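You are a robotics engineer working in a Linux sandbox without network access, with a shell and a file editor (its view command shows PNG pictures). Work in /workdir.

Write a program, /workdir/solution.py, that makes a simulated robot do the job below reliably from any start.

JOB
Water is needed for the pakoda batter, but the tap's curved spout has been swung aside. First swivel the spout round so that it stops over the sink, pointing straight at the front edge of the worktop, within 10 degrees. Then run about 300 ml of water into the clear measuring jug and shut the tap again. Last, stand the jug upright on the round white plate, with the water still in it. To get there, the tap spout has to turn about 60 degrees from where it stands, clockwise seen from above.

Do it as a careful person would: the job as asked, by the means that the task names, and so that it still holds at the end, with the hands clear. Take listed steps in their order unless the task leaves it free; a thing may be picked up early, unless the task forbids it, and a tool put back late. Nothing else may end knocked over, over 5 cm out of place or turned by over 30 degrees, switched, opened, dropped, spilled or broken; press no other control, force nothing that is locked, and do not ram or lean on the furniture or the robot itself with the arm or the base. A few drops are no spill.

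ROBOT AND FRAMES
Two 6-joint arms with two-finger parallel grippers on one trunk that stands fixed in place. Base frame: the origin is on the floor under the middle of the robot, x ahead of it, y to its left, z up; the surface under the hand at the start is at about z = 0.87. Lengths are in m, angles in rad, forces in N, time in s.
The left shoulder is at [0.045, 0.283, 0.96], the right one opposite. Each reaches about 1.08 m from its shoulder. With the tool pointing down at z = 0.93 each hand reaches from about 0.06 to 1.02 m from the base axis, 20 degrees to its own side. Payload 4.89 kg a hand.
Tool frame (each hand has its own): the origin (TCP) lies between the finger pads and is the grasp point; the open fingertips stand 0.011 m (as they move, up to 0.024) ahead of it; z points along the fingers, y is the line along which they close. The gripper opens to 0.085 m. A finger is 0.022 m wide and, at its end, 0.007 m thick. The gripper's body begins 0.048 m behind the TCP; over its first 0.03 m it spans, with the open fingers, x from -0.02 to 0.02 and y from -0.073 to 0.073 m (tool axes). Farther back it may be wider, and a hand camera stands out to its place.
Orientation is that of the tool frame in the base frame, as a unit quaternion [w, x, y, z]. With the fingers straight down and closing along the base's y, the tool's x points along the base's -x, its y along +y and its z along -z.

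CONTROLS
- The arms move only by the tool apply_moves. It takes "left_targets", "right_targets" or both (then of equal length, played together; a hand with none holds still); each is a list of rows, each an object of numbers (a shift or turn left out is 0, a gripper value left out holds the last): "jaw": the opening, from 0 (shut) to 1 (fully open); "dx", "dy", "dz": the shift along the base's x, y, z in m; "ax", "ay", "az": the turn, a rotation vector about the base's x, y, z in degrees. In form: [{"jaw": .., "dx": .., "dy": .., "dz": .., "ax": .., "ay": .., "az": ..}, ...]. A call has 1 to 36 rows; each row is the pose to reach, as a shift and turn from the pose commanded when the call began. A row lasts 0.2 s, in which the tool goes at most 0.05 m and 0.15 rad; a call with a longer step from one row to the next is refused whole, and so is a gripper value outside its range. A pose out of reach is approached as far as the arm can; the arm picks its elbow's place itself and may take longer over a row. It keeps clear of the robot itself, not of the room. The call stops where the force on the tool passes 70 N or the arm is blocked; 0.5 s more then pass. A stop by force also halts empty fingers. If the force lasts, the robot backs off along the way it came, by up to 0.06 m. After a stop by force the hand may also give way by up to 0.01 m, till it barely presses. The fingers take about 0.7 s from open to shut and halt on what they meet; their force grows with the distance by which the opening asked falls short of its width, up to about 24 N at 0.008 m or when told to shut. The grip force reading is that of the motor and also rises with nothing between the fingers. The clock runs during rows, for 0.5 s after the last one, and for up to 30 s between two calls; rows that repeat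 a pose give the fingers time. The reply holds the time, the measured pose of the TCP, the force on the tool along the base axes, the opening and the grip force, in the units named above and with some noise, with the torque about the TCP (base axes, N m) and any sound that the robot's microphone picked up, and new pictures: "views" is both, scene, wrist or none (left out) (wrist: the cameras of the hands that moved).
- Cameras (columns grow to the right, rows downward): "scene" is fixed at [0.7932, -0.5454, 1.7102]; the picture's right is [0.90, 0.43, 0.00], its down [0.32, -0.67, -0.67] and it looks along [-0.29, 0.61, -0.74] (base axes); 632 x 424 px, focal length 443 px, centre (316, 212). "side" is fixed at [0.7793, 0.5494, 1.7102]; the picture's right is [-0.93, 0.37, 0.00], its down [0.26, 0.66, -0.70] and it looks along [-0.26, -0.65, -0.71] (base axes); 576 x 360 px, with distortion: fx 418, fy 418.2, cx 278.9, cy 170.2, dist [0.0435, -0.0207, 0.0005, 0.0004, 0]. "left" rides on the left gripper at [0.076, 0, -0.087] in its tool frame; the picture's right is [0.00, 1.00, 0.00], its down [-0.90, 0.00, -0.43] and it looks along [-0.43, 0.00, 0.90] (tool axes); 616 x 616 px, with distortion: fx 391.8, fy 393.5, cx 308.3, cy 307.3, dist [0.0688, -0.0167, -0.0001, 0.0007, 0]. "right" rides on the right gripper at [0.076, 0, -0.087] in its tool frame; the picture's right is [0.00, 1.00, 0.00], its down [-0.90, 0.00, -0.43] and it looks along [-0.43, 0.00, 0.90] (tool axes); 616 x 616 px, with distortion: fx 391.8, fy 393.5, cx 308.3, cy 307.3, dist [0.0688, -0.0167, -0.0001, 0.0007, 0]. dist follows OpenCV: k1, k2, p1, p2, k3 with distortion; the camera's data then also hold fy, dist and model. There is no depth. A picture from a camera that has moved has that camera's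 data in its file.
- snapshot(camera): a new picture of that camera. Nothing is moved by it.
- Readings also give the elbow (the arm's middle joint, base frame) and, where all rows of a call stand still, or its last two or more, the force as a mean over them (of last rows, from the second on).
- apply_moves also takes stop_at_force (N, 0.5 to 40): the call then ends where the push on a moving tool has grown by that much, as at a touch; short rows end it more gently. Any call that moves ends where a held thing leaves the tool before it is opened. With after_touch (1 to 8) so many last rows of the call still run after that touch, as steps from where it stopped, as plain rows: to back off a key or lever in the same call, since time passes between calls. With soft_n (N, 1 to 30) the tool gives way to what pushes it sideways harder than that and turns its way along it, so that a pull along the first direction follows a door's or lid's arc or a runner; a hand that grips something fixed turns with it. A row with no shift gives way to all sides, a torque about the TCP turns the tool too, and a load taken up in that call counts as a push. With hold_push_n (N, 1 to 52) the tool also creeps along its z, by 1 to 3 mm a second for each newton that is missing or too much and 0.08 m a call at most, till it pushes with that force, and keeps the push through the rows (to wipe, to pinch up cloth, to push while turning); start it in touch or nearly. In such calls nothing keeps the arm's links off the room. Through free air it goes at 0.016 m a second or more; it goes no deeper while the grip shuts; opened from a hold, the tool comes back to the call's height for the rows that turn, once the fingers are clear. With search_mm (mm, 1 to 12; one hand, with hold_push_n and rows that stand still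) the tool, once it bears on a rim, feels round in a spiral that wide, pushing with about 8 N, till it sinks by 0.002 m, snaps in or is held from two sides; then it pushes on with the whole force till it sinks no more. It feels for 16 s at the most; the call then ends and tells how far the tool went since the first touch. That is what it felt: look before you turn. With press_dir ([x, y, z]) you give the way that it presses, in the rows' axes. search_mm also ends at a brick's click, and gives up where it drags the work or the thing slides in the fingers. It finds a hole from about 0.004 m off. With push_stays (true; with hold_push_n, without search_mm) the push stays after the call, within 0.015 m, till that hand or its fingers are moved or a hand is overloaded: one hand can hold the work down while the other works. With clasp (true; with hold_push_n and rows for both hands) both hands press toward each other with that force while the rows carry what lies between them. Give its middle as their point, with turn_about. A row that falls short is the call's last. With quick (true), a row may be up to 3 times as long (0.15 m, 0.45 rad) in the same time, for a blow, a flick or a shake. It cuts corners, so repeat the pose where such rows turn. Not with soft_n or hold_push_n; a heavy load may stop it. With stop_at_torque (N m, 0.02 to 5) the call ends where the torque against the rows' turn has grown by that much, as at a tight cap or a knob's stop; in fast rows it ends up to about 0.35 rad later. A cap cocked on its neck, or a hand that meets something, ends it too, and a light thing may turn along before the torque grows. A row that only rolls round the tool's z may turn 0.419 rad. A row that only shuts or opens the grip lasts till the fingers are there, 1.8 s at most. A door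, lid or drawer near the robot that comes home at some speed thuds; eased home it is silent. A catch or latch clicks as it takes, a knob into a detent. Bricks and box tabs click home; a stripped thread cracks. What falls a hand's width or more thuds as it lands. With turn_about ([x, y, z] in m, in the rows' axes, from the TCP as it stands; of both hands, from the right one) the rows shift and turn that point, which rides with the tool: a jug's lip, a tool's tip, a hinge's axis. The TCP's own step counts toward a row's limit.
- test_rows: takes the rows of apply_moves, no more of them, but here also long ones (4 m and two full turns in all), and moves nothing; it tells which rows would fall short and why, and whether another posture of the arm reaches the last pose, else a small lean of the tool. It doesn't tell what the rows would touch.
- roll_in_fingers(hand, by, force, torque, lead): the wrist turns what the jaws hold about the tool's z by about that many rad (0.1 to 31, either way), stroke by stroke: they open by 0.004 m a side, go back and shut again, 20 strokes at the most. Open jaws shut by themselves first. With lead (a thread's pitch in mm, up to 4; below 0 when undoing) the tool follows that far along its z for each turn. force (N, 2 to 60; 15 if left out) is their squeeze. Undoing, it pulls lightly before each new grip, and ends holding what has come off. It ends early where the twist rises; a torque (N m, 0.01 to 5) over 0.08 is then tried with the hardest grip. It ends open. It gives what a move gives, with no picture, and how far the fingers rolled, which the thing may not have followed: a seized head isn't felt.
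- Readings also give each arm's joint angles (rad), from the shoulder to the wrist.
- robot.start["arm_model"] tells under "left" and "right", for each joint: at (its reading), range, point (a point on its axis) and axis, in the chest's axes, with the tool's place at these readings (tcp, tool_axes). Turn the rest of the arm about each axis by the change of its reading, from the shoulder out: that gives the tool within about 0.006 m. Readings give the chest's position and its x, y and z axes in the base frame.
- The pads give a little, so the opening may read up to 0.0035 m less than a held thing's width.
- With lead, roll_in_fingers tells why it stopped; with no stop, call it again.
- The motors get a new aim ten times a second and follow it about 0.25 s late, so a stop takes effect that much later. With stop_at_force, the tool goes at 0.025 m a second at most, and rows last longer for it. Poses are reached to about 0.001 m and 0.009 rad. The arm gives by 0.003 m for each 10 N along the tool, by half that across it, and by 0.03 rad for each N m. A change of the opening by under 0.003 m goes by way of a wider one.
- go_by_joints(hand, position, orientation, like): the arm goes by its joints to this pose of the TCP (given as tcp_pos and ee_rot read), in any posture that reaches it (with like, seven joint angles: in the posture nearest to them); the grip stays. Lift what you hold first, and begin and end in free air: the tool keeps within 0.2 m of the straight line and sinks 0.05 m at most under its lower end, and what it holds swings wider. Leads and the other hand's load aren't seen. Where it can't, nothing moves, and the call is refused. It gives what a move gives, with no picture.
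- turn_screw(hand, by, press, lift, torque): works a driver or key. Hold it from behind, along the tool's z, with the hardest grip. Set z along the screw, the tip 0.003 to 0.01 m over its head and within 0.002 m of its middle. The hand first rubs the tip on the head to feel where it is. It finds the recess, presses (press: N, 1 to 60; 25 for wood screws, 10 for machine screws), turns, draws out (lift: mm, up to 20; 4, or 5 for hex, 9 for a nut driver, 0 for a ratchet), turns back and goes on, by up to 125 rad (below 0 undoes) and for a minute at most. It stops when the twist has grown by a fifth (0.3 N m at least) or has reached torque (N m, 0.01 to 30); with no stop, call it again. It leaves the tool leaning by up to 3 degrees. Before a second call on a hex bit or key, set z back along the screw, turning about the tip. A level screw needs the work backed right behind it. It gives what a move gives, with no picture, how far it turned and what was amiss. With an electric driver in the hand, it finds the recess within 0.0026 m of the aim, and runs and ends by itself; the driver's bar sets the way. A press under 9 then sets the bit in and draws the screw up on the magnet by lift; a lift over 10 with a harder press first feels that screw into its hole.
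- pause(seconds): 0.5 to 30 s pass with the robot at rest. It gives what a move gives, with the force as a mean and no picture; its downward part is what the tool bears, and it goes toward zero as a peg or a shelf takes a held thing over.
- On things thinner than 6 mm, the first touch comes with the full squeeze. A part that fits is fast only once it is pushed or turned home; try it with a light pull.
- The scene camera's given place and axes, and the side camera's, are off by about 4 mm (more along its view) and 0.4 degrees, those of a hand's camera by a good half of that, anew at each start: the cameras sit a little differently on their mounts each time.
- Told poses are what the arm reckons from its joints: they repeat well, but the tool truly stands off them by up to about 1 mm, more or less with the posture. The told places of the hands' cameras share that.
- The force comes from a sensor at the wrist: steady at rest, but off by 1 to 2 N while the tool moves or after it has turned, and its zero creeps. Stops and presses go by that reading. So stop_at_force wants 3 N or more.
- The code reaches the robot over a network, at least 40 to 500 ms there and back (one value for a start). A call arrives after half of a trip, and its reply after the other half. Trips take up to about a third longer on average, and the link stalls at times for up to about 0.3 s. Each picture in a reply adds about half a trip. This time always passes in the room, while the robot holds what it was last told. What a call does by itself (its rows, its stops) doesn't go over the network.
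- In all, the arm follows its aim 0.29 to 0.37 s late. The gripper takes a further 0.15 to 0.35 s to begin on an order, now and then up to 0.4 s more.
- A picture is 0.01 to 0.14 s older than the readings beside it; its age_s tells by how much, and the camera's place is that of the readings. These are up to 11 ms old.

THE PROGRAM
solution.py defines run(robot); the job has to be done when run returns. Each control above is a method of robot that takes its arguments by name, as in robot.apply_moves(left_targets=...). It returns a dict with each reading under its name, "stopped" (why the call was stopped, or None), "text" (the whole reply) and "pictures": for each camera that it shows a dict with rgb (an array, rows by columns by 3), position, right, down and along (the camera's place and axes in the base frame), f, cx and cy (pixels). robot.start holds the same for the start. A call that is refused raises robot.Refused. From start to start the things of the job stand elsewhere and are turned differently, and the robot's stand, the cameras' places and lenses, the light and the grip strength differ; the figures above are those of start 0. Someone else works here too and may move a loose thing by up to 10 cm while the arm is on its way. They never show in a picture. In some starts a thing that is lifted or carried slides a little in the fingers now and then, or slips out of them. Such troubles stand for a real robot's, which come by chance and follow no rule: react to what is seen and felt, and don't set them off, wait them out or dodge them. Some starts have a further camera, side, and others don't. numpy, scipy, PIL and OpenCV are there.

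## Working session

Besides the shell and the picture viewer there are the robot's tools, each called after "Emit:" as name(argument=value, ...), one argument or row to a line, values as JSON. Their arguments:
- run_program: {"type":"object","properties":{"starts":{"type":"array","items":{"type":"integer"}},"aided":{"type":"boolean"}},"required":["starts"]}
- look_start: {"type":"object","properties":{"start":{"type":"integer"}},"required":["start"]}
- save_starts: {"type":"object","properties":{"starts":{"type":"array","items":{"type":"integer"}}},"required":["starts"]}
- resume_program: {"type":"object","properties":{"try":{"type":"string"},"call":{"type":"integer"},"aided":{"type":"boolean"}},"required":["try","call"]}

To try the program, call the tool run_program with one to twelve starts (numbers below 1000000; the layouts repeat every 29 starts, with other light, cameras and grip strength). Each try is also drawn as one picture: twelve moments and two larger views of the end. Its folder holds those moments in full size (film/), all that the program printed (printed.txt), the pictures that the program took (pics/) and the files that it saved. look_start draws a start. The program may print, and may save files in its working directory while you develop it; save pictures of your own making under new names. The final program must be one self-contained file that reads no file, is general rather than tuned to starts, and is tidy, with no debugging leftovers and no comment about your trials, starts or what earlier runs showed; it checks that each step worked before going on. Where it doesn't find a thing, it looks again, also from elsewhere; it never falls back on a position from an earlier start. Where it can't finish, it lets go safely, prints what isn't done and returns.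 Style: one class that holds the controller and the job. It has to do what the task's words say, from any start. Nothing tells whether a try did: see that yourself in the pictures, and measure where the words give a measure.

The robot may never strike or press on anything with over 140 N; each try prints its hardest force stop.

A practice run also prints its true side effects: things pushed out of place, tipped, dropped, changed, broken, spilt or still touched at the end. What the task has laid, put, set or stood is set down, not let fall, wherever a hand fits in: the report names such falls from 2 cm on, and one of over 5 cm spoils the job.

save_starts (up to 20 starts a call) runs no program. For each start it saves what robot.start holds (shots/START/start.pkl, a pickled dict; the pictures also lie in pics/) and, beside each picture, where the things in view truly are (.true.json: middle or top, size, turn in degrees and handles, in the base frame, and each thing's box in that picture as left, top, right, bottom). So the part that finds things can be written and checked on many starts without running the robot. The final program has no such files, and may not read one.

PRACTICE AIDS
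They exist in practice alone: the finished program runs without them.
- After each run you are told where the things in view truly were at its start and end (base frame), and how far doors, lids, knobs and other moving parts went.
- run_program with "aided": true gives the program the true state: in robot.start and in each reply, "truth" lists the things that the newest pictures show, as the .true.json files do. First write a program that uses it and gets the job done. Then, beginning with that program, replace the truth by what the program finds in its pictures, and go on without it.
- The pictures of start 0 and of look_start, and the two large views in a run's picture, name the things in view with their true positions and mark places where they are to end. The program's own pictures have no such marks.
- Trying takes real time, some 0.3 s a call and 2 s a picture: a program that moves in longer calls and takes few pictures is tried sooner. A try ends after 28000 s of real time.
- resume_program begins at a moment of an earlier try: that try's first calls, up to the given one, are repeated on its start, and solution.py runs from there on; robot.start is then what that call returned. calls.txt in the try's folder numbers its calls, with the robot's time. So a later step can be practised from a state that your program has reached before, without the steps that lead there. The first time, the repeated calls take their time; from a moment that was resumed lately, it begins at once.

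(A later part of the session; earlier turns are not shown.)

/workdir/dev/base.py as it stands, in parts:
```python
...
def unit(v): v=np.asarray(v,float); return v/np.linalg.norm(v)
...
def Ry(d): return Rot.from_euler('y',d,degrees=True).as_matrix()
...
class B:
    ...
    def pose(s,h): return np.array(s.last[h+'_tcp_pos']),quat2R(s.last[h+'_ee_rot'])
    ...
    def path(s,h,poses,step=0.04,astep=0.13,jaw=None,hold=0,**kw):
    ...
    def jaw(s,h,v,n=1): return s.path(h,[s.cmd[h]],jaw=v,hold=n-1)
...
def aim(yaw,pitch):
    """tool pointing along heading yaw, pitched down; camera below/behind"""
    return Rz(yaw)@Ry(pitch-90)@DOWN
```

Emit:
run_program(
  starts=[1,3,4,5,7,8,9,10],
  aided=true,
)

```text
start 1: the program ran to its end; ended at 124 s after 68 calls; force stops 0; side effects: none; picture: runs/008_start1/film.png
truly, at the start (base frame, m): tap spout middle [0.871, 0.088, 1.142], turned to 60.0 degrees (shut 0.0, open 60.0); measuring jug middle [0.7, -0.191, 0.942], turned 180.0 degrees; side plate top [0.487, -0.199, 0.876], turned -98.0 degrees; side plate middle [0.487, -0.199, 0.88], turned -98.0 degrees
truly, at the end (base frame, m): tap spout middle [0.832, 0.155, 1.142], turned to -0.1 degrees (shut 0.0, open 60.0); measuring jug middle [0.472, -0.203, 0.949], turned -162.0 degrees; side plate top [0.487, -0.199, 0.876], turned -98.0 degrees; side plate middle [0.487, -0.199, 0.88], turned -98.0 degrees
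truly, parts that move: tap spout turns from 0 (shut) to 60 (open) degrees: 60 at the start, -0.1 to 60 on the way, -0.1 at the end; tap lever turns from 0 (shut) to 40 (open) degrees: 0 at the start, 0 to 3.3 on the way, 3.1 at the end; kitchen scale tare button slides from 0 (shut) to 2 (open) mm: -0 at the start, -0 to -0 on the way, -0 at the end
before left 28.9 Fz -1.6 w 0.0852 0.1 jug [ 0.713 -0.191  0.87 ] 180.0 0 [-0.076 -0.258  0.63 ]
jug look 34.0 Fz 1.0 w 0.0852 0.0 jug [ 0.713 -0.191  0.87 ] 180.0 0 [-0.07  -0.     0.319]
plan 120 -1 90
near 37.7 Fz -2.6 w 0.0379 0.0 jug [ 0.713 -0.191  0.87 ] 180.0 0 [ 0.    -0.043  0.196]
down 40.9 Fz -1.8 w 0.0379 0.0 jug [ 0.713 -0.191  0.87 ] 180.0 0 [-0.    -0.048  0.127]
gripped 43.5 Fz -2.11 w 0.0041 29.4 jug [ 0.711 -0.19   0.87 ] 178.0 0 [ 0.001 -0.047  0.127]
lifted 46.3 Fz -4.09 w 0.0041 29.5 jug [ 0.711 -0.19   0.899] 178.0 0 [ 0.001 -0.047  0.128]
entry 50.6 Fz -5.34 w 0.0041 29.4 jug [0.628 0.094 0.899] -162.0 0 [ 0.001 -0.046  0.127]
low 54.9 Fz -5.52 w 0.0041 28.8 jug [0.701 0.169 0.724] -162.0 0 [ 0.001 -0.047  0.128]
lever cage 0.0185 [ 0.6  -2.65 -2.83]
STOP stopped in row 6 (right hand): the force on the tool changed by as much as was asked; the commanded 
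touch -0.00285011853282681 -0.00285011853282681 [-1.9   4.05  2.23]
empty 71.4 Fz -5.63 w 0.0041 30.1 jug [0.701 0.169 0.724] -162.0 0 [ 0.001 -0.047  0.128]
burst 80.2 Fz -7.5 w 0.0041 29.3 jug [0.701 0.169 0.723] -162.0 1 [ 0.001 -0.047  0.128]
BURST 14 6.9 weight 191 [-5.31  6.    2.98] 2.9
burst 88.4 Fz -8.65 w 0.0041 29.4 jug [0.701 0.169 0.722] -162.0 1 [ 0.001 -0.047  0.128]
BURST 11 6.3 weight 308 [-5.47  6.24  3.38] 3.2
lever 3.1
up 103.7 Fz -9.4 w 0.0041 29.7 jug [0.628 0.095 0.908] -162.0 0 [ 0.001 -0.047  0.129]
over plate 109.3 Fz -9.43 w 0.0041 30.1 jug [ 0.485 -0.199  0.905] -162.0 0 [ 0.001 -0.047  0.128]
STOP stopped in row 1 (left hand): the force on the tool changed by as much as was asked; the commanded p
set 113.8 Fz -3.6 w 0.0041 29.8 jug [ 0.485 -0.199  0.876] -162.0 0 [ 0.001 -0.046  0.128]
end 117.8 Fz 0.0 w 0.0379 0.0 jug [ 0.485 -0.199  0.876] -162.0 0 [ 0.001 -0.038  0.246]

start 3: the program ran to its end; ended at 97 s after 68 calls; force stops 0; side effects: none; picture: runs/008_start3/film.png
truly, at the start (base frame, m): tap spout middle [0.821, 0.138, 1.142], turned to 60.0 degrees (shut 0.0, open 60.0); measuring jug middle [0.691, -0.183, 0.942], turned 153.0 degrees; side plate top [0.423, -0.151, 0.876], turned 87.0 degrees; side plate middle [0.423, -0.151, 0.88], turned 87.0 degrees; lid middle [0.84, -0.15, 1.109], turned -90.0 degrees; bottle of washing-up liquid middle [0.84, -0.15, 0.994], turned -90.0 degrees
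truly, at the end (base frame, m): tap spout middle [0.782, 0.205, 1.142], turned to 0.3 degrees (shut 0.0, open 60.0); measuring jug middle [0.407, -0.153, 0.949], turned -168.0 degrees; side plate top [0.423, -0.151, 0.876], turned 87.0 degrees; side plate middle [0.423, -0.151, 0.88], turned 87.0 degrees; top drawer middle [0.552, -0.57, 0.752], slid to 0.0 (shut 0.0, open 0.475)
truly, parts that move: tap spout turns from 0 (shut) to 60 (open) degrees: 60 at the start, 0.3 to 60 on the way, 0.3 at the end; tap lever turns from 0 (shut) to 40 (open) degrees: 0 at the start, 0 to 2.9 on the way, 2.6 at the end; kitchen scale tare button slides from 0 (shut) to 2 (open) mm: -0 at the start, -0 to -0 on the way, -0 at the end; top drawer slides from 0 (shut) to 475 (open) mm: 0 at the start, 0 to 0 on the way, 0 at the end
before left 22.4 Fz 0.4 w 0.0851 0.0 jug [ 0.703 -0.189  0.87 ] 153.0 0 [-0.119 -0.283  0.67 ]
jug look 26.4 Fz 0.3 w 0.0851 0.1 jug [ 0.703 -0.189  0.87 ] 153.0 0 [-0.07  -0.001  0.318]
plan 100 -1 90
near 28.7 Fz 0.5 w 0.038 0.1 jug [ 0.703 -0.189  0.87 ] 153.0 0 [ 0.001 -0.043  0.196]
down 30.5 Fz 0.3 w 0.038 0.0 jug [ 0.703 -0.189  0.87 ] 153.0 0 [ 0.001 -0.048  0.126]
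gripped 32.2 Fz 0.55 w 0.0046 23.7 jug [ 0.702 -0.187  0.87 ] 152.0 0 [ 0.001 -0.046  0.126]
lifted 34.3 Fz -1.66 w 0.0046 23.6 jug [ 0.702 -0.187  0.899] 153.0 0 [ 0.    -0.047  0.127]
entry 38.1 Fz -1.68 w 0.0046 23.4 jug [0.577 0.145 0.899] -168.0 0 [ 0.002 -0.046  0.127]
low 41.6 Fz -1.49 w 0.0046 23.3 jug [0.65  0.22  0.724] -168.0 0 [ 0.001 -0.046  0.127]
lever cage 0.0179 [-0.76  3.51 -0.89]
STOP stopped in row 6 (right hand): the force on the tool changed by as much as was asked; the commanded 
touch -0.0015506759866608791 -0.0015506759866608791 [-0.34 -1.81  0.89]
empty 53.9 Fz -1.34 w 0.0046 23.3 jug [0.65  0.22  0.724] -168.0 0 [ 0.001 -0.046  0.127]
burst 61.5 Fz -3.17 w 0.0046 23.6 jug [0.65  0.22  0.723] -168.0 1 [ 0.001 -0.046  0.128]
BURST 14 6.1 weight 187 [-2.53 -0.57  0.47] 2.8
burst 68.6 Fz -4.49 w 0.0046 23.5 jug [0.65  0.22  0.722] -168.0 1 [ 0.001 -0.047  0.128]
BURST 11 5.5 weight 321 [-2.95 -0.64  0.63] 2.7
lever 2.6
up 81.8 Fz -4.97 w 0.0046 23.7 jug [0.576 0.146 0.908] -168.0 1 [ 0.001 -0.046  0.128]
over plate 86.2 Fz -4.71 w 0.0046 23.3 jug [ 0.42  -0.15   0.905] -168.0 1 [ 0.001 -0.047  0.127]
STOP stopped in row 1 (left hand): the force on the tool changed by as much as was asked; the commanded p
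set 88.8 Fz -2.4 w 0.0046 23.8 jug [ 0.42  -0.15   0.876] -168.0 0 [ 0.001 -0.045  0.127]
end 92.0 Fz -0.3 w 0.038 0.0 jug [ 0.42  -0.15   0.876] -168.0 0 [ 0.001 -0.039  0.246]

start 4: the program ran to its end; ended at 102 s after 74 calls; force stops 0; side effects: none; picture: runs/008_start4/film.png
truly, at the start (base frame, m): tap spout middle [0.821, 0.138, 1.142], turned to 60.0 degrees (shut 0.0, open 60.0); measuring jug middle [0.696, -0.151, 0.942], turned -177.0 degrees; side plate top [0.45, -0.16, 0.876], turned -90.0 degrees; side plate middle [0.45, -0.16, 0.88], turned -90.0 degrees
truly, at the end (base frame, m): tap spout middle [0.782, 0.205, 1.142], turned to -0.2 degrees (shut 0.0, open 60.0); measuring jug middle [0.442, -0.173, 0.949], turned -118.0 degrees; side plate top [0.45, -0.16, 0.876], turned -90.0 degrees; side plate middle [0.45, -0.16, 0.88], turned -90.0 degrees; kitchen scale tare button middle [0.784, -0.445, 0.889], slid to -0.0 (shut 0.0, open 0.002)
truly, parts that move: tap spout turns from 0 (shut) to 60 (open) degrees: 60 at the start, -0.2 to 60 on the way, -0.2 at the end; tap lever turns from 0 (shut) to 40 (open) degrees: 0 at the start, 0 to 2.8 on the way, 2.1 at the end; kitchen scale tare button slides from 0 (shut) to 2 (open) mm: -0 at the start, -0 to -0 on the way, -0 at the end
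before left 22.3 Fz 0.4 w 0.0851 0.1 jug [ 0.709 -0.15   0.87 ] -177.0 0 [-0.12  -0.249  0.653]
jug look 26.2 Fz -0.1 w 0.0851 0.0 jug [ 0.709 -0.15   0.87 ] -177.0 0 [-0.069  0.001  0.318]
plan 110 -1 90
near 28.9 Fz 0.3 w 0.0381 0.1 jug [ 0.64  -0.173  0.87 ] -177.0 0 [ 0.073 -0.042  0.196]
MOVED [-0.069 -0.023  0.   ]
plan 80 -1 90
near 31.0 Fz 0.2 w 0.0381 0.1 jug [ 0.63  -0.176  0.87 ] -177.0 0 [ 0.009 -0.049  0.197]
MOVED [-0.01  -0.003  0.   ]
plan 80 -1 90
near 32.4 Fz 0.0 w 0.0381 0.1 jug [ 0.63  -0.176  0.87 ] -177.0 0 [-0.    -0.045  0.196]
down 34.3 Fz 0.1 w 0.0381 0.0 jug [ 0.63  -0.176  0.87 ] -177.0 0 [-0.    -0.049  0.127]
gripped 36.6 Fz 0.7 w 0.0035 24.0 jug [ 0.629 -0.176  0.87 ] -178.0 0 [ 0.001 -0.048  0.127]
lifted 38.6 Fz -1.02 w 0.0035 24.3 jug [ 0.629 -0.176  0.899] -178.0 0 [ 0.002 -0.047  0.128]
entry 42.3 Fz -1.5 w 0.0035 24.2 jug [0.578 0.144 0.899] -118.0 0 [ 0.001 -0.048  0.128]
low 45.9 Fz -0.94 w 0.0035 24.3 jug [0.651 0.218 0.724] -118.0 0 [ 0.001 -0.048  0.128]
lever cage 0.0179 [1.55 0.21 0.35]
STOP stopped in row 6 (right hand): the force on the tool changed by as much as was asked; the commanded 
touch -0.002292452288558033 -0.002292452288558033 [-2.25  0.79 -0.35]
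empty 58.4 Fz -0.43 w 0.0035 24.1 jug [0.651 0.218 0.724] -118.0 0 [ 0.001 -0.048  0.128]
burst 66.2 Fz -2.51 w 0.0035 24.5 jug [0.651 0.219 0.723] -118.0 0 [ 0.    -0.047  0.128]
BURST 14 6.2 weight 212 [-5.53  3.09 -1.23] 2.7
burst 73.4 Fz -3.88 w 0.0035 24.2 jug [0.651 0.219 0.722] -118.0 1 [-0.    -0.048  0.129]
BURST 11 5.6 weight 352 [-5.62  2.27 -0.98] 2.1
lever 2.1
up 86.7 Fz -3.97 w 0.0035 24.2 jug [0.577 0.145 0.908] -118.0 1 [ 0.001 -0.047  0.128]
over plate 91.2 Fz -3.82 w 0.0035 24.4 jug [ 0.447 -0.161  0.904] -118.0 0 [ 0.001 -0.047  0.128]
STOP stopped in row 1 (left hand): the force on the tool changed by as much as was asked; the commanded p
set 94.0 Fz -2.0 w 0.0035 24.2 jug [ 0.448 -0.161  0.876] -118.0 0 [ 0.001 -0.047  0.128]
end 96.9 Fz -0.1 w 0.0381 0.1 jug [ 0.448 -0.161  0.876] -118.0 0 [ 0.001 -0.04   0.246]

start 5: the program ran to its end; ended at 123 s after 68 calls; force stops 0; side effects: none; picture: runs/008_start5/film.png
truly, at the start (base frame, m): tap spout middle [0.921, 0.088, 1.142], turned to 60.0 degrees (shut 0.0, open 60.0); measuring jug middle [0.785, -0.185, 0.942], turned -147.0 degrees; side plate top [0.503, -0.211, 0.876], turned 16.0 degrees; side plate middle [0.503, -0.211, 0.88], turned 16.0 degrees
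truly, at the end (base frame, m): tap spout middle [0.882, 0.156, 1.142], turned to -0.3 degrees (shut 0.0, open 60.0); measuring jug middle [0.502, -0.223, 0.949], turned -100.0 degrees; side plate top [0.503, -0.211, 0.876], turned 16.0 degrees; side plate middle [0.503, -0.211, 0.88], turned 16.0 degrees
truly, parts that move: tap spout turns from 0 (shut) to 60 (open) degrees: 60 at the start, -0.3 to 60 on the way, -0.3 at the end; tap lever turns from 0 (shut) to 40 (open) degrees: 0 at the start, 0 to 2.2 on the way, 2.1 at the end; kitchen scale tare button slides from 0 (shut) to 2 (open) mm: -0 at the start, -0 to -0 on the way, -0 at the end
before left 28.6 Fz 0.5 w 0.0851 0.0 jug [ 0.796 -0.178  0.87 ] -147.0 0 [-0.102 -0.233  0.637]
jug look 33.5 Fz 1.7 w 0.0851 0.1 jug [ 0.796 -0.178  0.87 ] -147.0 0 [-0.069 -0.001  0.319]
plan 95 -1 70
near 36.3 Fz 0.8 w 0.038 0.0 jug [ 0.796 -0.178  0.87 ] -147.0 0 [ 0.067 -0.042  0.186]
down 40.2 Fz 0.6 w 0.038 0.1 jug [ 0.796 -0.178  0.87 ] -147.0 0 [ 0.044 -0.048  0.12 ]
gripped 42.5 Fz 0.61 w 0.0053 26.3 jug [ 0.797 -0.177  0.87 ] -145.0 1 [ 0.043 -0.048  0.12 ]
lifted 45.0 Fz -1.45 w 0.0053 27.1 jug [ 0.797 -0.177  0.9  ] -145.0 1 [ 0.043 -0.048  0.121]
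entry 49.1 Fz -2.55 w 0.0053 27.1 jug [0.68  0.096 0.9  ] -100.0 1 [ 0.043 -0.048  0.122]
low 53.3 Fz -2.8 w 0.0053 26.9 jug [0.753 0.17  0.724] -100.0 1 [ 0.043 -0.047  0.122]
lever cage 0.0182 [-1.33 -6.69  1.67]
STOP stopped in row 7 (right hand): the force on the tool changed by as much as was asked; the commanded 
touch -0.002954703936745276 -0.002954703936745276 [ 0.03  8.09 -1.87]
empty 70.7 Fz -2.56 w 0.0053 27.1 jug [0.753 0.17  0.725] -100.0 1 [ 0.043 -0.047  0.121]
burst 79.3 Fz -4.11 w 0.0053 27.4 jug [0.753 0.17  0.724] -100.0 1 [ 0.043 -0.048  0.121]
BURST 14 6.7 weight 158 [-2.99  9.58 -1.29] 2.0
burst 87.2 Fz -5.69 w 0.0053 27.1 jug [0.753 0.17  0.724] -100.0 1 [ 0.043 -0.049  0.121]
BURST 11 6.1 weight 319 [-2.36 10.54 -1.26] 2.1
lever 2.1
up 102.5 Fz -6.02 w 0.0053 27.9 jug [0.68  0.096 0.91 ] -100.0 1 [ 0.043 -0.049  0.12 ]
over plate 108.2 Fz -5.72 w 0.0053 28.4 jug [ 0.503 -0.21   0.905] -100.0 1 [ 0.042 -0.047  0.122]
STOP stopped in row 1 (left hand): the force on the tool changed by as much as was asked; the commanded p
set 112.4 Fz -2.5 w 0.0053 27.5 jug [ 0.503 -0.21   0.875] -100.0 1 [ 0.042 -0.048  0.122]
end 116.5 Fz -0.4 w 0.038 0.1 jug [ 0.504 -0.21   0.876] -100.0 0 [ 0.084 -0.041  0.233]

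start 7: the program ran to its end; ended at 101 s after 71 calls; force stops 0; side effects: none; picture: runs/008_start7/film.png
truly, at the start (base frame, m): tap spout middle [0.871, 0.088, 1.142], turned to 60.0 degrees (shut 0.0, open 60.0); measuring jug middle [0.722, -0.187, 0.942], turned 1.0 degrees; side plate top [0.5, -0.21, 0.876], turned -90.0 degrees
truly, at the end (base frame, m): tap spout middle [0.832, 0.156, 1.142], turned to -0.1 degrees (shut 0.0, open 60.0); measuring jug middle [0.51, -0.2, 0.949], turned 39.0 degrees; side plate top [0.5, -0.21, 0.876], turned -90.0 degrees; side plate middle [0.5, -0.21, 0.88], turned -90.0 degrees; kitchen scale tare button middle [0.834, -0.495, 0.889], slid to -0.0 (shut 0.0, open 0.002)
truly, parts that move: tap spout turns from 0 (shut) to 60 (open) degrees: 60 at the start, -0.1 to 60 on the way, -0.1 at the end; tap lever turns from 0 (shut) to 40 (open) degrees: 0 at the start, 0 to 2.6 on the way, 2.2 at the end; kitchen scale tare button slides from 0 (shut) to 2 (open) mm: -0 at the start, -0 to -0 on the way, -0 at the end
before left 22.8 Fz -1.6 w 0.0853 0.0 jug [ 0.709 -0.187  0.87 ] 1.0 0 [-0.074 -0.255  0.626]
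jug look 26.4 Fz -1.0 w 0.0853 0.0 jug [ 0.709 -0.187  0.87 ] 1.0 0 [-0.069  0.001  0.318]
plan 120 -1 90
near 29.4 Fz 0.8 w 0.038 0.0 jug [ 0.68  -0.175  0.87 ] 2.0 0 [ 0.018 -0.019  0.195]
MOVED [-0.029   0.0118  0.    ]
plan 100 -1 90
near 31.0 Fz 0.4 w 0.038 0.1 jug [ 0.68  -0.175  0.87 ] 2.0 0 [-0.001 -0.043  0.197]
down 32.9 Fz 0.0 w 0.038 0.0 jug [ 0.68  -0.175  0.87 ] 2.0 0 [-0.    -0.048  0.127]
gripped 34.7 Fz -0.14 w 0.004 34.1 jug [ 0.681 -0.174  0.87 ] 2.0 0 [-0.001 -0.047  0.127]
lifted 36.8 Fz -1.98 w 0.004 34.7 jug [ 0.68  -0.174  0.899] 2.0 0 [-0.001 -0.047  0.127]
entry 40.1 Fz -1.15 w 0.004 35.2 jug [0.629 0.096 0.899] 41.0 0 [-0.    -0.047  0.127]
low 43.6 Fz -0.9 w 0.004 34.8 jug [0.703 0.17  0.724] 41.0 0 [-0.001 -0.048  0.127]
lever cage 0.0184 [ 1.84 -2.5  -1.11]
STOP stopped in row 7 (right hand): the force on the tool changed by as much as was asked; the commanded 
touch -0.0027368483227392286 -0.0027368483227392286 [-2.94  3.4   1.11]
empty 58.2 Fz -1.31 w 0.004 34.9 jug [0.703 0.17  0.724] 41.0 0 [-0.001 -0.048  0.127]
burst 66.1 Fz -2.87 w 0.004 34.4 jug [0.703 0.171 0.723] 42.0 1 [-0.001 -0.048  0.128]
BURST 14 6.3 weight 159 [-6.4   5.16  1.12] 2.5
burst 73.2 Fz -4.4 w 0.004 35.0 jug [0.703 0.171 0.722] 42.0 1 [-0.001 -0.048  0.128]
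BURST 11 5.5 weight 315 [-6.09  5.1   1.59] 2.2
lever 2.2
up 86.1 Fz -4.82 w 0.004 35.3 jug [0.629 0.097 0.908] 42.0 1 [-0.001 -0.048  0.128]
over plate 90.6 Fz -4.47 w 0.0032 33.6 jug [ 0.5   -0.207  0.903] 39.0 1 [-0.001 -0.047  0.129]
STOP stopped in row 1 (left hand): the force on the tool changed by as much as was asked; the commanded p
set 93.2 Fz -2.1 w 0.0032 33.6 jug [ 0.5   -0.208  0.876] 39.0 0 [-0.001 -0.046  0.134]
end 96.2 Fz -1.0 w 0.038 0.0 jug [ 0.5   -0.208  0.876] 39.0 0 [-0.002 -0.04   0.246]

start 8: the program ran to its end; ended at 128 s after 68 calls; force stops 0; side effects: none; picture: runs/008_start8/film.png
truly, at the start (base frame, m): tap spout middle [0.871, 0.188, 1.142], turned to 60.0 degrees (shut 0.0, open 60.0); measuring jug middle [0.727, -0.084, 0.942], turned -103.0 degrees; side plate top [0.5, -0.11, 0.876], turned -90.0 degrees; side plate middle [0.5, -0.11, 0.88], turned -90.0 degrees
truly, at the end (base frame, m): tap spout middle [0.832, 0.255, 1.142], turned to 0.2 degrees (shut 0.0, open 60.0); measuring jug middle [0.496, -0.121, 0.949], turned -91.0 degrees; side plate top [0.5, -0.11, 0.876], turned -90.0 degrees; side plate middle [0.5, -0.11, 0.88], turned -90.0 degrees; kitchen scale tare button middle [0.834, -0.395, 0.889], slid to -0.0 (shut 0.0, open 0.002)
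truly, parts that move: tap spout turns from 0 (shut) to 60 (open) degrees: 60 at the start, 0.2 to 60 on the way, 0.2 at the end; tap lever turns from 0 (shut) to 40 (open) degrees: 0 at the start, 0 to 2.9 on the way, 2.7 at the end; kitchen scale tare button slides from 0 (shut) to 2 (open) mm: -0 at the start, -0 to -0 on the way, -0 at the end
before left 29.5 Fz -1.7 w 0.0851 0.0 jug [ 0.73  -0.071  0.87 ] -103.0 0 [-0.09  -0.231  0.628]
jug look 34.5 Fz -0.2 w 0.0851 0.0 jug [ 0.73  -0.071  0.87 ] -103.0 0 [-0.07  -0.001  0.317]
plan 180 1 90
near 37.8 Fz 0.9 w 0.0384 0.1 jug [ 0.73  -0.071  0.87 ] -103.0 0 [0.    0.044 0.196]
down 41.1 Fz 0.9 w 0.0384 0.1 jug [ 0.73  -0.071  0.87 ] -103.0 0 [0.001 0.048 0.127]
gripped 43.9 Fz 1.01 w 0.004 38.5 jug [ 0.728 -0.073  0.87 ] -104.0 0 [-0.002  0.046  0.127]
lifted 46.9 Fz -0.86 w 0.004 38.3 jug [ 0.728 -0.071  0.89 ] -103.0 3 [0.    0.046 0.136]
entry 51.2 Fz -1.32 w 0.004 37.8 jug [0.628 0.195 0.89 ] -93.0 3 [0.001 0.046 0.136]
low 55.4 Fz -0.91 w 0.004 38.3 jug [0.697 0.251 0.716] -93.0 3 [0.    0.046 0.136]
lever cage 0.0184 [ 0.43  0.17 -1.07]
STOP stopped in row 6 (right hand): the force on the tool changed by as much as was asked; the commanded 
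touch -0.0018523986574614224 -0.0018523986574614224 [-1.23  1.93  1.47]
empty 72.3 Fz -1.04 w 0.004 38.4 jug [0.697 0.251 0.716] -93.0 3 [0.    0.046 0.136]
burst 81.2 Fz -2.63 w 0.004 38.7 jug [0.697 0.251 0.715] -94.0 3 [0.    0.047 0.136]
BURST 14 7.0 weight 162 [-4.5   3.48  1.43] 2.8
burst 89.5 Fz -3.84 w 0.004 39.2 jug [0.697 0.251 0.714] -94.0 3 [0.    0.047 0.137]
BURST 11 6.3 weight 285 [-4.26  2.57  0.81] 2.8
lever 2.7
up 105.6 Fz -4.09 w 0.004 38.6 jug [0.628 0.195 0.899] -93.0 3 [0.001 0.046 0.137]
over plate 111.3 Fz -4.22 w 0.004 38.8 jug [ 0.498 -0.109  0.896] -93.0 3 [0.001 0.046 0.137]
STOP stopped in row 1 (left hand): the force on the tool changed by as much as was asked; the commanded p
set 115.6 Fz -4.2 w 0.004 38.8 jug [ 0.498 -0.11   0.874] -94.0 2 [0.    0.046 0.135]
end 120.2 Fz 0.2 w 0.0381 0.0 jug [ 0.496 -0.108  0.876] -91.0 0 [0.004 0.036 0.246]

start 9: the program ran to its end; ended at 115 s after 68 calls; force stops 0; side effects: none; picture: runs/008_start9/film.png
truly, at the start (base frame, m): tap spout middle [0.821, 0.138, 1.142], turned to 60.0 degrees (shut 0.0, open 60.0); measuring jug middle [0.688, -0.158, 0.942], turned 96.0 degrees; side plate top [0.45, -0.16, 0.876], turned -90.0 degrees; side plate middle [0.45, -0.16, 0.88], turned -90.0 degrees
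truly, at the end (base frame, m): tap spout middle [0.782, 0.205, 1.142], turned to -0.1 degrees (shut 0.0, open 60.0); measuring jug middle [0.443, -0.147, 0.949], turned 117.0 degrees; side plate top [0.45, -0.16, 0.876], turned -90.0 degrees; side plate middle [0.45, -0.16, 0.88], turned -90.0 degrees; kitchen scale tare button middle [0.784, -0.445, 0.889], slid to -0.0 (shut 0.0, open 0.002)
truly, parts that move: tap spout turns from 0 (shut) to 60 (open) degrees: 60 at the start, -0.1 to 60 on the way, -0.1 at the end; tap lever turns from 0 (shut) to 40 (open) degrees: 0 at the start, 0 to 3.1 on the way, 3 at the end; kitchen scale tare button slides from 0 (shut) to 2 (open) mm: -0 at the start, -0 to -0 on the way, -0 at the end
before left 25.7 Fz -0.1 w 0.0853 0.0 jug [ 0.689 -0.171  0.87 ] 96.0 0 [-0.101 -0.273  0.656]
jug look 30.6 Fz 0.2 w 0.0853 0.1 jug [ 0.689 -0.171  0.87 ] 96.0 0 [-0.07   0.     0.318]
plan 170 1 90
near 34.0 Fz 0.2 w 0.0385 0.1 jug [ 0.689 -0.171  0.87 ] 96.0 0 [0.    0.043 0.196]
down 36.7 Fz 0.3 w 0.0385 0.0 jug [ 0.689 -0.171  0.87 ] 96.0 0 [0.    0.048 0.127]
gripped 39.2 Fz 0.23 w 0.0047 18.4 jug [ 0.689 -0.169  0.87 ] 97.0 0 [0.002 0.047 0.127]
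lifted 41.9 Fz -1.91 w 0.0047 18.5 jug [ 0.689 -0.169  0.899] 97.0 0 [0.002 0.047 0.127]
entry 46.2 Fz -1.43 w 0.0047 18.5 jug [0.579 0.146 0.9  ] 117.0 0 [0.001 0.047 0.127]
low 50.0 Fz -1.6 w 0.0047 18.2 jug [0.647 0.203 0.724] 117.0 0 [0.002 0.047 0.128]
lever cage 0.0185 [ 0.8  -0.19  3.29]
STOP stopped in row 6 (right hand): the force on the tool changed by as much as was asked; the commanded 
touch -0.001990729617757513 -0.001990729617757513 [-1.9   1.59 -3.09]
empty 65.0 Fz -1.4 w 0.0047 18.8 jug [0.647 0.203 0.724] 117.0 0 [0.002 0.047 0.128]
burst 73.5 Fz -3.54 w 0.0047 18.9 jug [0.647 0.203 0.723] 117.0 1 [0.002 0.048 0.128]
BURST 14 6.7 weight 218 [-5.11  3.9  -3.86] 3.0
burst 81.4 Fz -5.12 w 0.0047 18.9 jug [0.646 0.203 0.722] 117.0 1 [0.002 0.047 0.128]
BURST 11 6.0 weight 379 [-4.9   3.65 -3.67] 3.0
lever 3.0
up 95.7 Fz -4.99 w 0.0047 18.8 jug [0.578 0.147 0.908] 117.0 1 [0.002 0.047 0.128]
over plate 101.0 Fz -4.73 w 0.0047 19.2 jug [ 0.448 -0.158  0.905] 117.0 0 [0.002 0.047 0.128]
STOP stopped in row 1 (left hand): the force on the tool changed by as much as was asked; the commanded p
set 104.8 Fz -4.2 w 0.0047 18.7 jug [ 0.449 -0.159  0.876] 117.0 0 [0.001 0.047 0.127]
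end 108.4 Fz -0.1 w 0.038 0.1 jug [ 0.449 -0.159  0.876] 117.0 0 [0.001 0.04  0.246]

start 10: the program ran to its end; ended at 99 s after 68 calls; force stops 0; side effects: none; picture: runs/008_start10/film.png
truly, at the start (base frame, m): tap spout middle [0.871, 0.088, 1.142], turned to 60.0 degrees (shut 0.0, open 60.0); measuring jug middle [0.729, -0.221, 0.942], turned 91.0 degrees; side plate top [0.478, -0.219, 0.876], turned 8.0 degrees; side plate middle [0.478, -0.219, 0.88], turned 8.0 degrees
truly, at the end (base frame, m): tap spout middle [0.832, 0.156, 1.142], turned to -0.1 degrees (shut 0.0, open 60.0); measuring jug middle [0.478, -0.211, 0.949], turned 86.0 degrees; side plate top [0.478, -0.219, 0.876], turned 8.0 degrees; side plate middle [0.478, -0.219, 0.88], turned 8.0 degrees
truly, parts that move: tap spout turns from 0 (shut) to 60 (open) degrees: 60 at the start, -0.1 to 60 on the way, -0.1 at the end; tap lever turns from 0 (shut) to 40 (open) degrees: 0 at the start, 0 to 2.8 on the way, 2.6 at the end; kitchen scale tare button slides from 0 (shut) to 2 (open) mm: -0 at the start, -0 to -0 on the way, -0 at the end
before left 22.6 Fz -0.3 w 0.0853 0.1 jug [ 0.729 -0.234  0.87 ] 91.0 0 [-0.096 -0.288  0.658]
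jug look 27.5 Fz -0.4 w 0.0853 0.1 jug [ 0.729 -0.234  0.87 ] 91.0 0 [-0.068 -0.001  0.319]
plan 190 1 70
near 29.7 Fz -0.7 w 0.0383 0.0 jug [ 0.729 -0.234  0.87 ] 91.0 0 [0.067 0.043 0.187]
down 32.5 Fz -0.1 w 0.0383 0.1 jug [ 0.729 -0.234  0.87 ] 91.0 0 [0.044 0.048 0.121]
gripped 34.4 Fz -0.26 w 0.0052 29.1 jug [ 0.728 -0.237  0.87 ] 90.0 1 [0.042 0.047 0.122]
lifted 36.4 Fz -2.55 w 0.0052 28.9 jug [ 0.728 -0.237  0.899] 90.0 1 [0.043 0.047 0.122]
entry 40.3 Fz -2.45 w 0.0052 28.6 jug [0.629 0.092 0.899] 90.0 1 [0.043 0.047 0.122]
low 43.6 Fz -2.66 w 0.0052 28.6 jug [0.697 0.15  0.724] 90.0 1 [0.043 0.047 0.122]
lever cage 0.0183 [1.32 3.41 0.17]
STOP stopped in row 7 (right hand): the force on the tool changed by as much as was asked; the commanded 
touch -0.0025483958620262782 -0.0025483958620262782 [-1.72 -2.11  0.53]
empty 56.6 Fz -1.93 w 0.0052 28.3 jug [0.697 0.15  0.724] 90.0 1 [0.043 0.047 0.122]
burst 64.4 Fz -3.73 w 0.0052 29.0 jug [0.697 0.15  0.724] 90.0 1 [0.043 0.047 0.122]
BURST 14 6.1 weight 183 [-5.3 -0.4  0.6] 2.5
burst 71.6 Fz -5.37 w 0.0049 28.9 jug [0.696 0.15  0.723] 91.0 1 [0.043 0.046 0.122]
BURST 11 5.5 weight 351 [-5.67  0.1   0.59] 2.7
lever 2.6
up 84.7 Fz -5.44 w 0.0043 29.1 jug [0.629 0.092 0.902] 89.0 2 [0.044 0.047 0.129]
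over plate 89.2 Fz -5.1 w 0.0043 28.5 jug [ 0.478 -0.222  0.897] 89.0 2 [0.044 0.047 0.13 ]
STOP stopped in row 1 (left hand): the force on the tool changed by as much as was asked; the commanded p
set 91.8 Fz -3.4 w 0.0043 28.1 jug [ 0.478 -0.222  0.874] 89.0 2 [0.043 0.046 0.13 ]
end 94.7 Fz -1.4 w 0.038 0.1 jug [ 0.477 -0.224  0.876] 86.0 0 [0.081 0.039 0.235]
```

```bash
cd /workdir; sed -n '34,46p' runs/008_start3/calls.txt; cat > dev/e6.py <<'E'
def thing(r,n):
    for t in r['truth']:
        if t['name']==n and 'centre' in t: return t
def run(robot):
    np.set_printoptions(precision=4,suppress=True)
    b=B(robot); UP=np.array([0,0,1.])
    P=np.array([0.86,0.205,0.87])
    piv=P+[0,-0.065,0.052]; R0=aim(33,30)
    def Lv(a,back=0,off=0,rigid=False):
        Q=Ry(-a); pin=Q@UP; z=R0[:,2]; y=unit(np.cross(pin,z)); R=np.column_stack([np.cross(y,z),y,z])
        return piv+0.085*pin-(0.010+back)*z+off*y,R
    def st(tag):
        l=b.last; r=robot.snapshot(camera='right'); print(tag,'lever',thing(r,'tap lever')['now'],'F',l['right_mean force'],'w',l['right_gripper_width'],l['right_finger_force'],'err',(b.pose('right')[0]-b.cmd['right'][0])*1000)
    b.path('right',[Lv(0)],hold=3); st('start')
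    for a in (5,10,20,10,5,0,-2,-4,-6,-8,-10,-12,-3,0):
        b.path('right',[Lv(a)],hold=3); st(a)
    b.jaw('right',0.0,3); st('clamped')
    for a in (5,10,20,10,5,0,-2,-4,-6,-2):
        b.path('right',[Lv(a)],hold=3); st(a)
    b.jaw('right',0.5,3); st('open')
E
cat dev/base.py dev/e6.py > solution.py
```

```text
34 46.3 s snapshot
35 47.5 s apply_moves
36 47.5 s snapshot
37 48.8 s apply_moves
38 50.5 s apply_moves
39 52.3 s apply_moves
40 53.9 s pause
41 54.0 s snapshot
42 60.0 s apply_moves
43 61.5 s pause
44 61.6 s snapshot
45 67.0 s apply_moves
46 68.6 s pause
```

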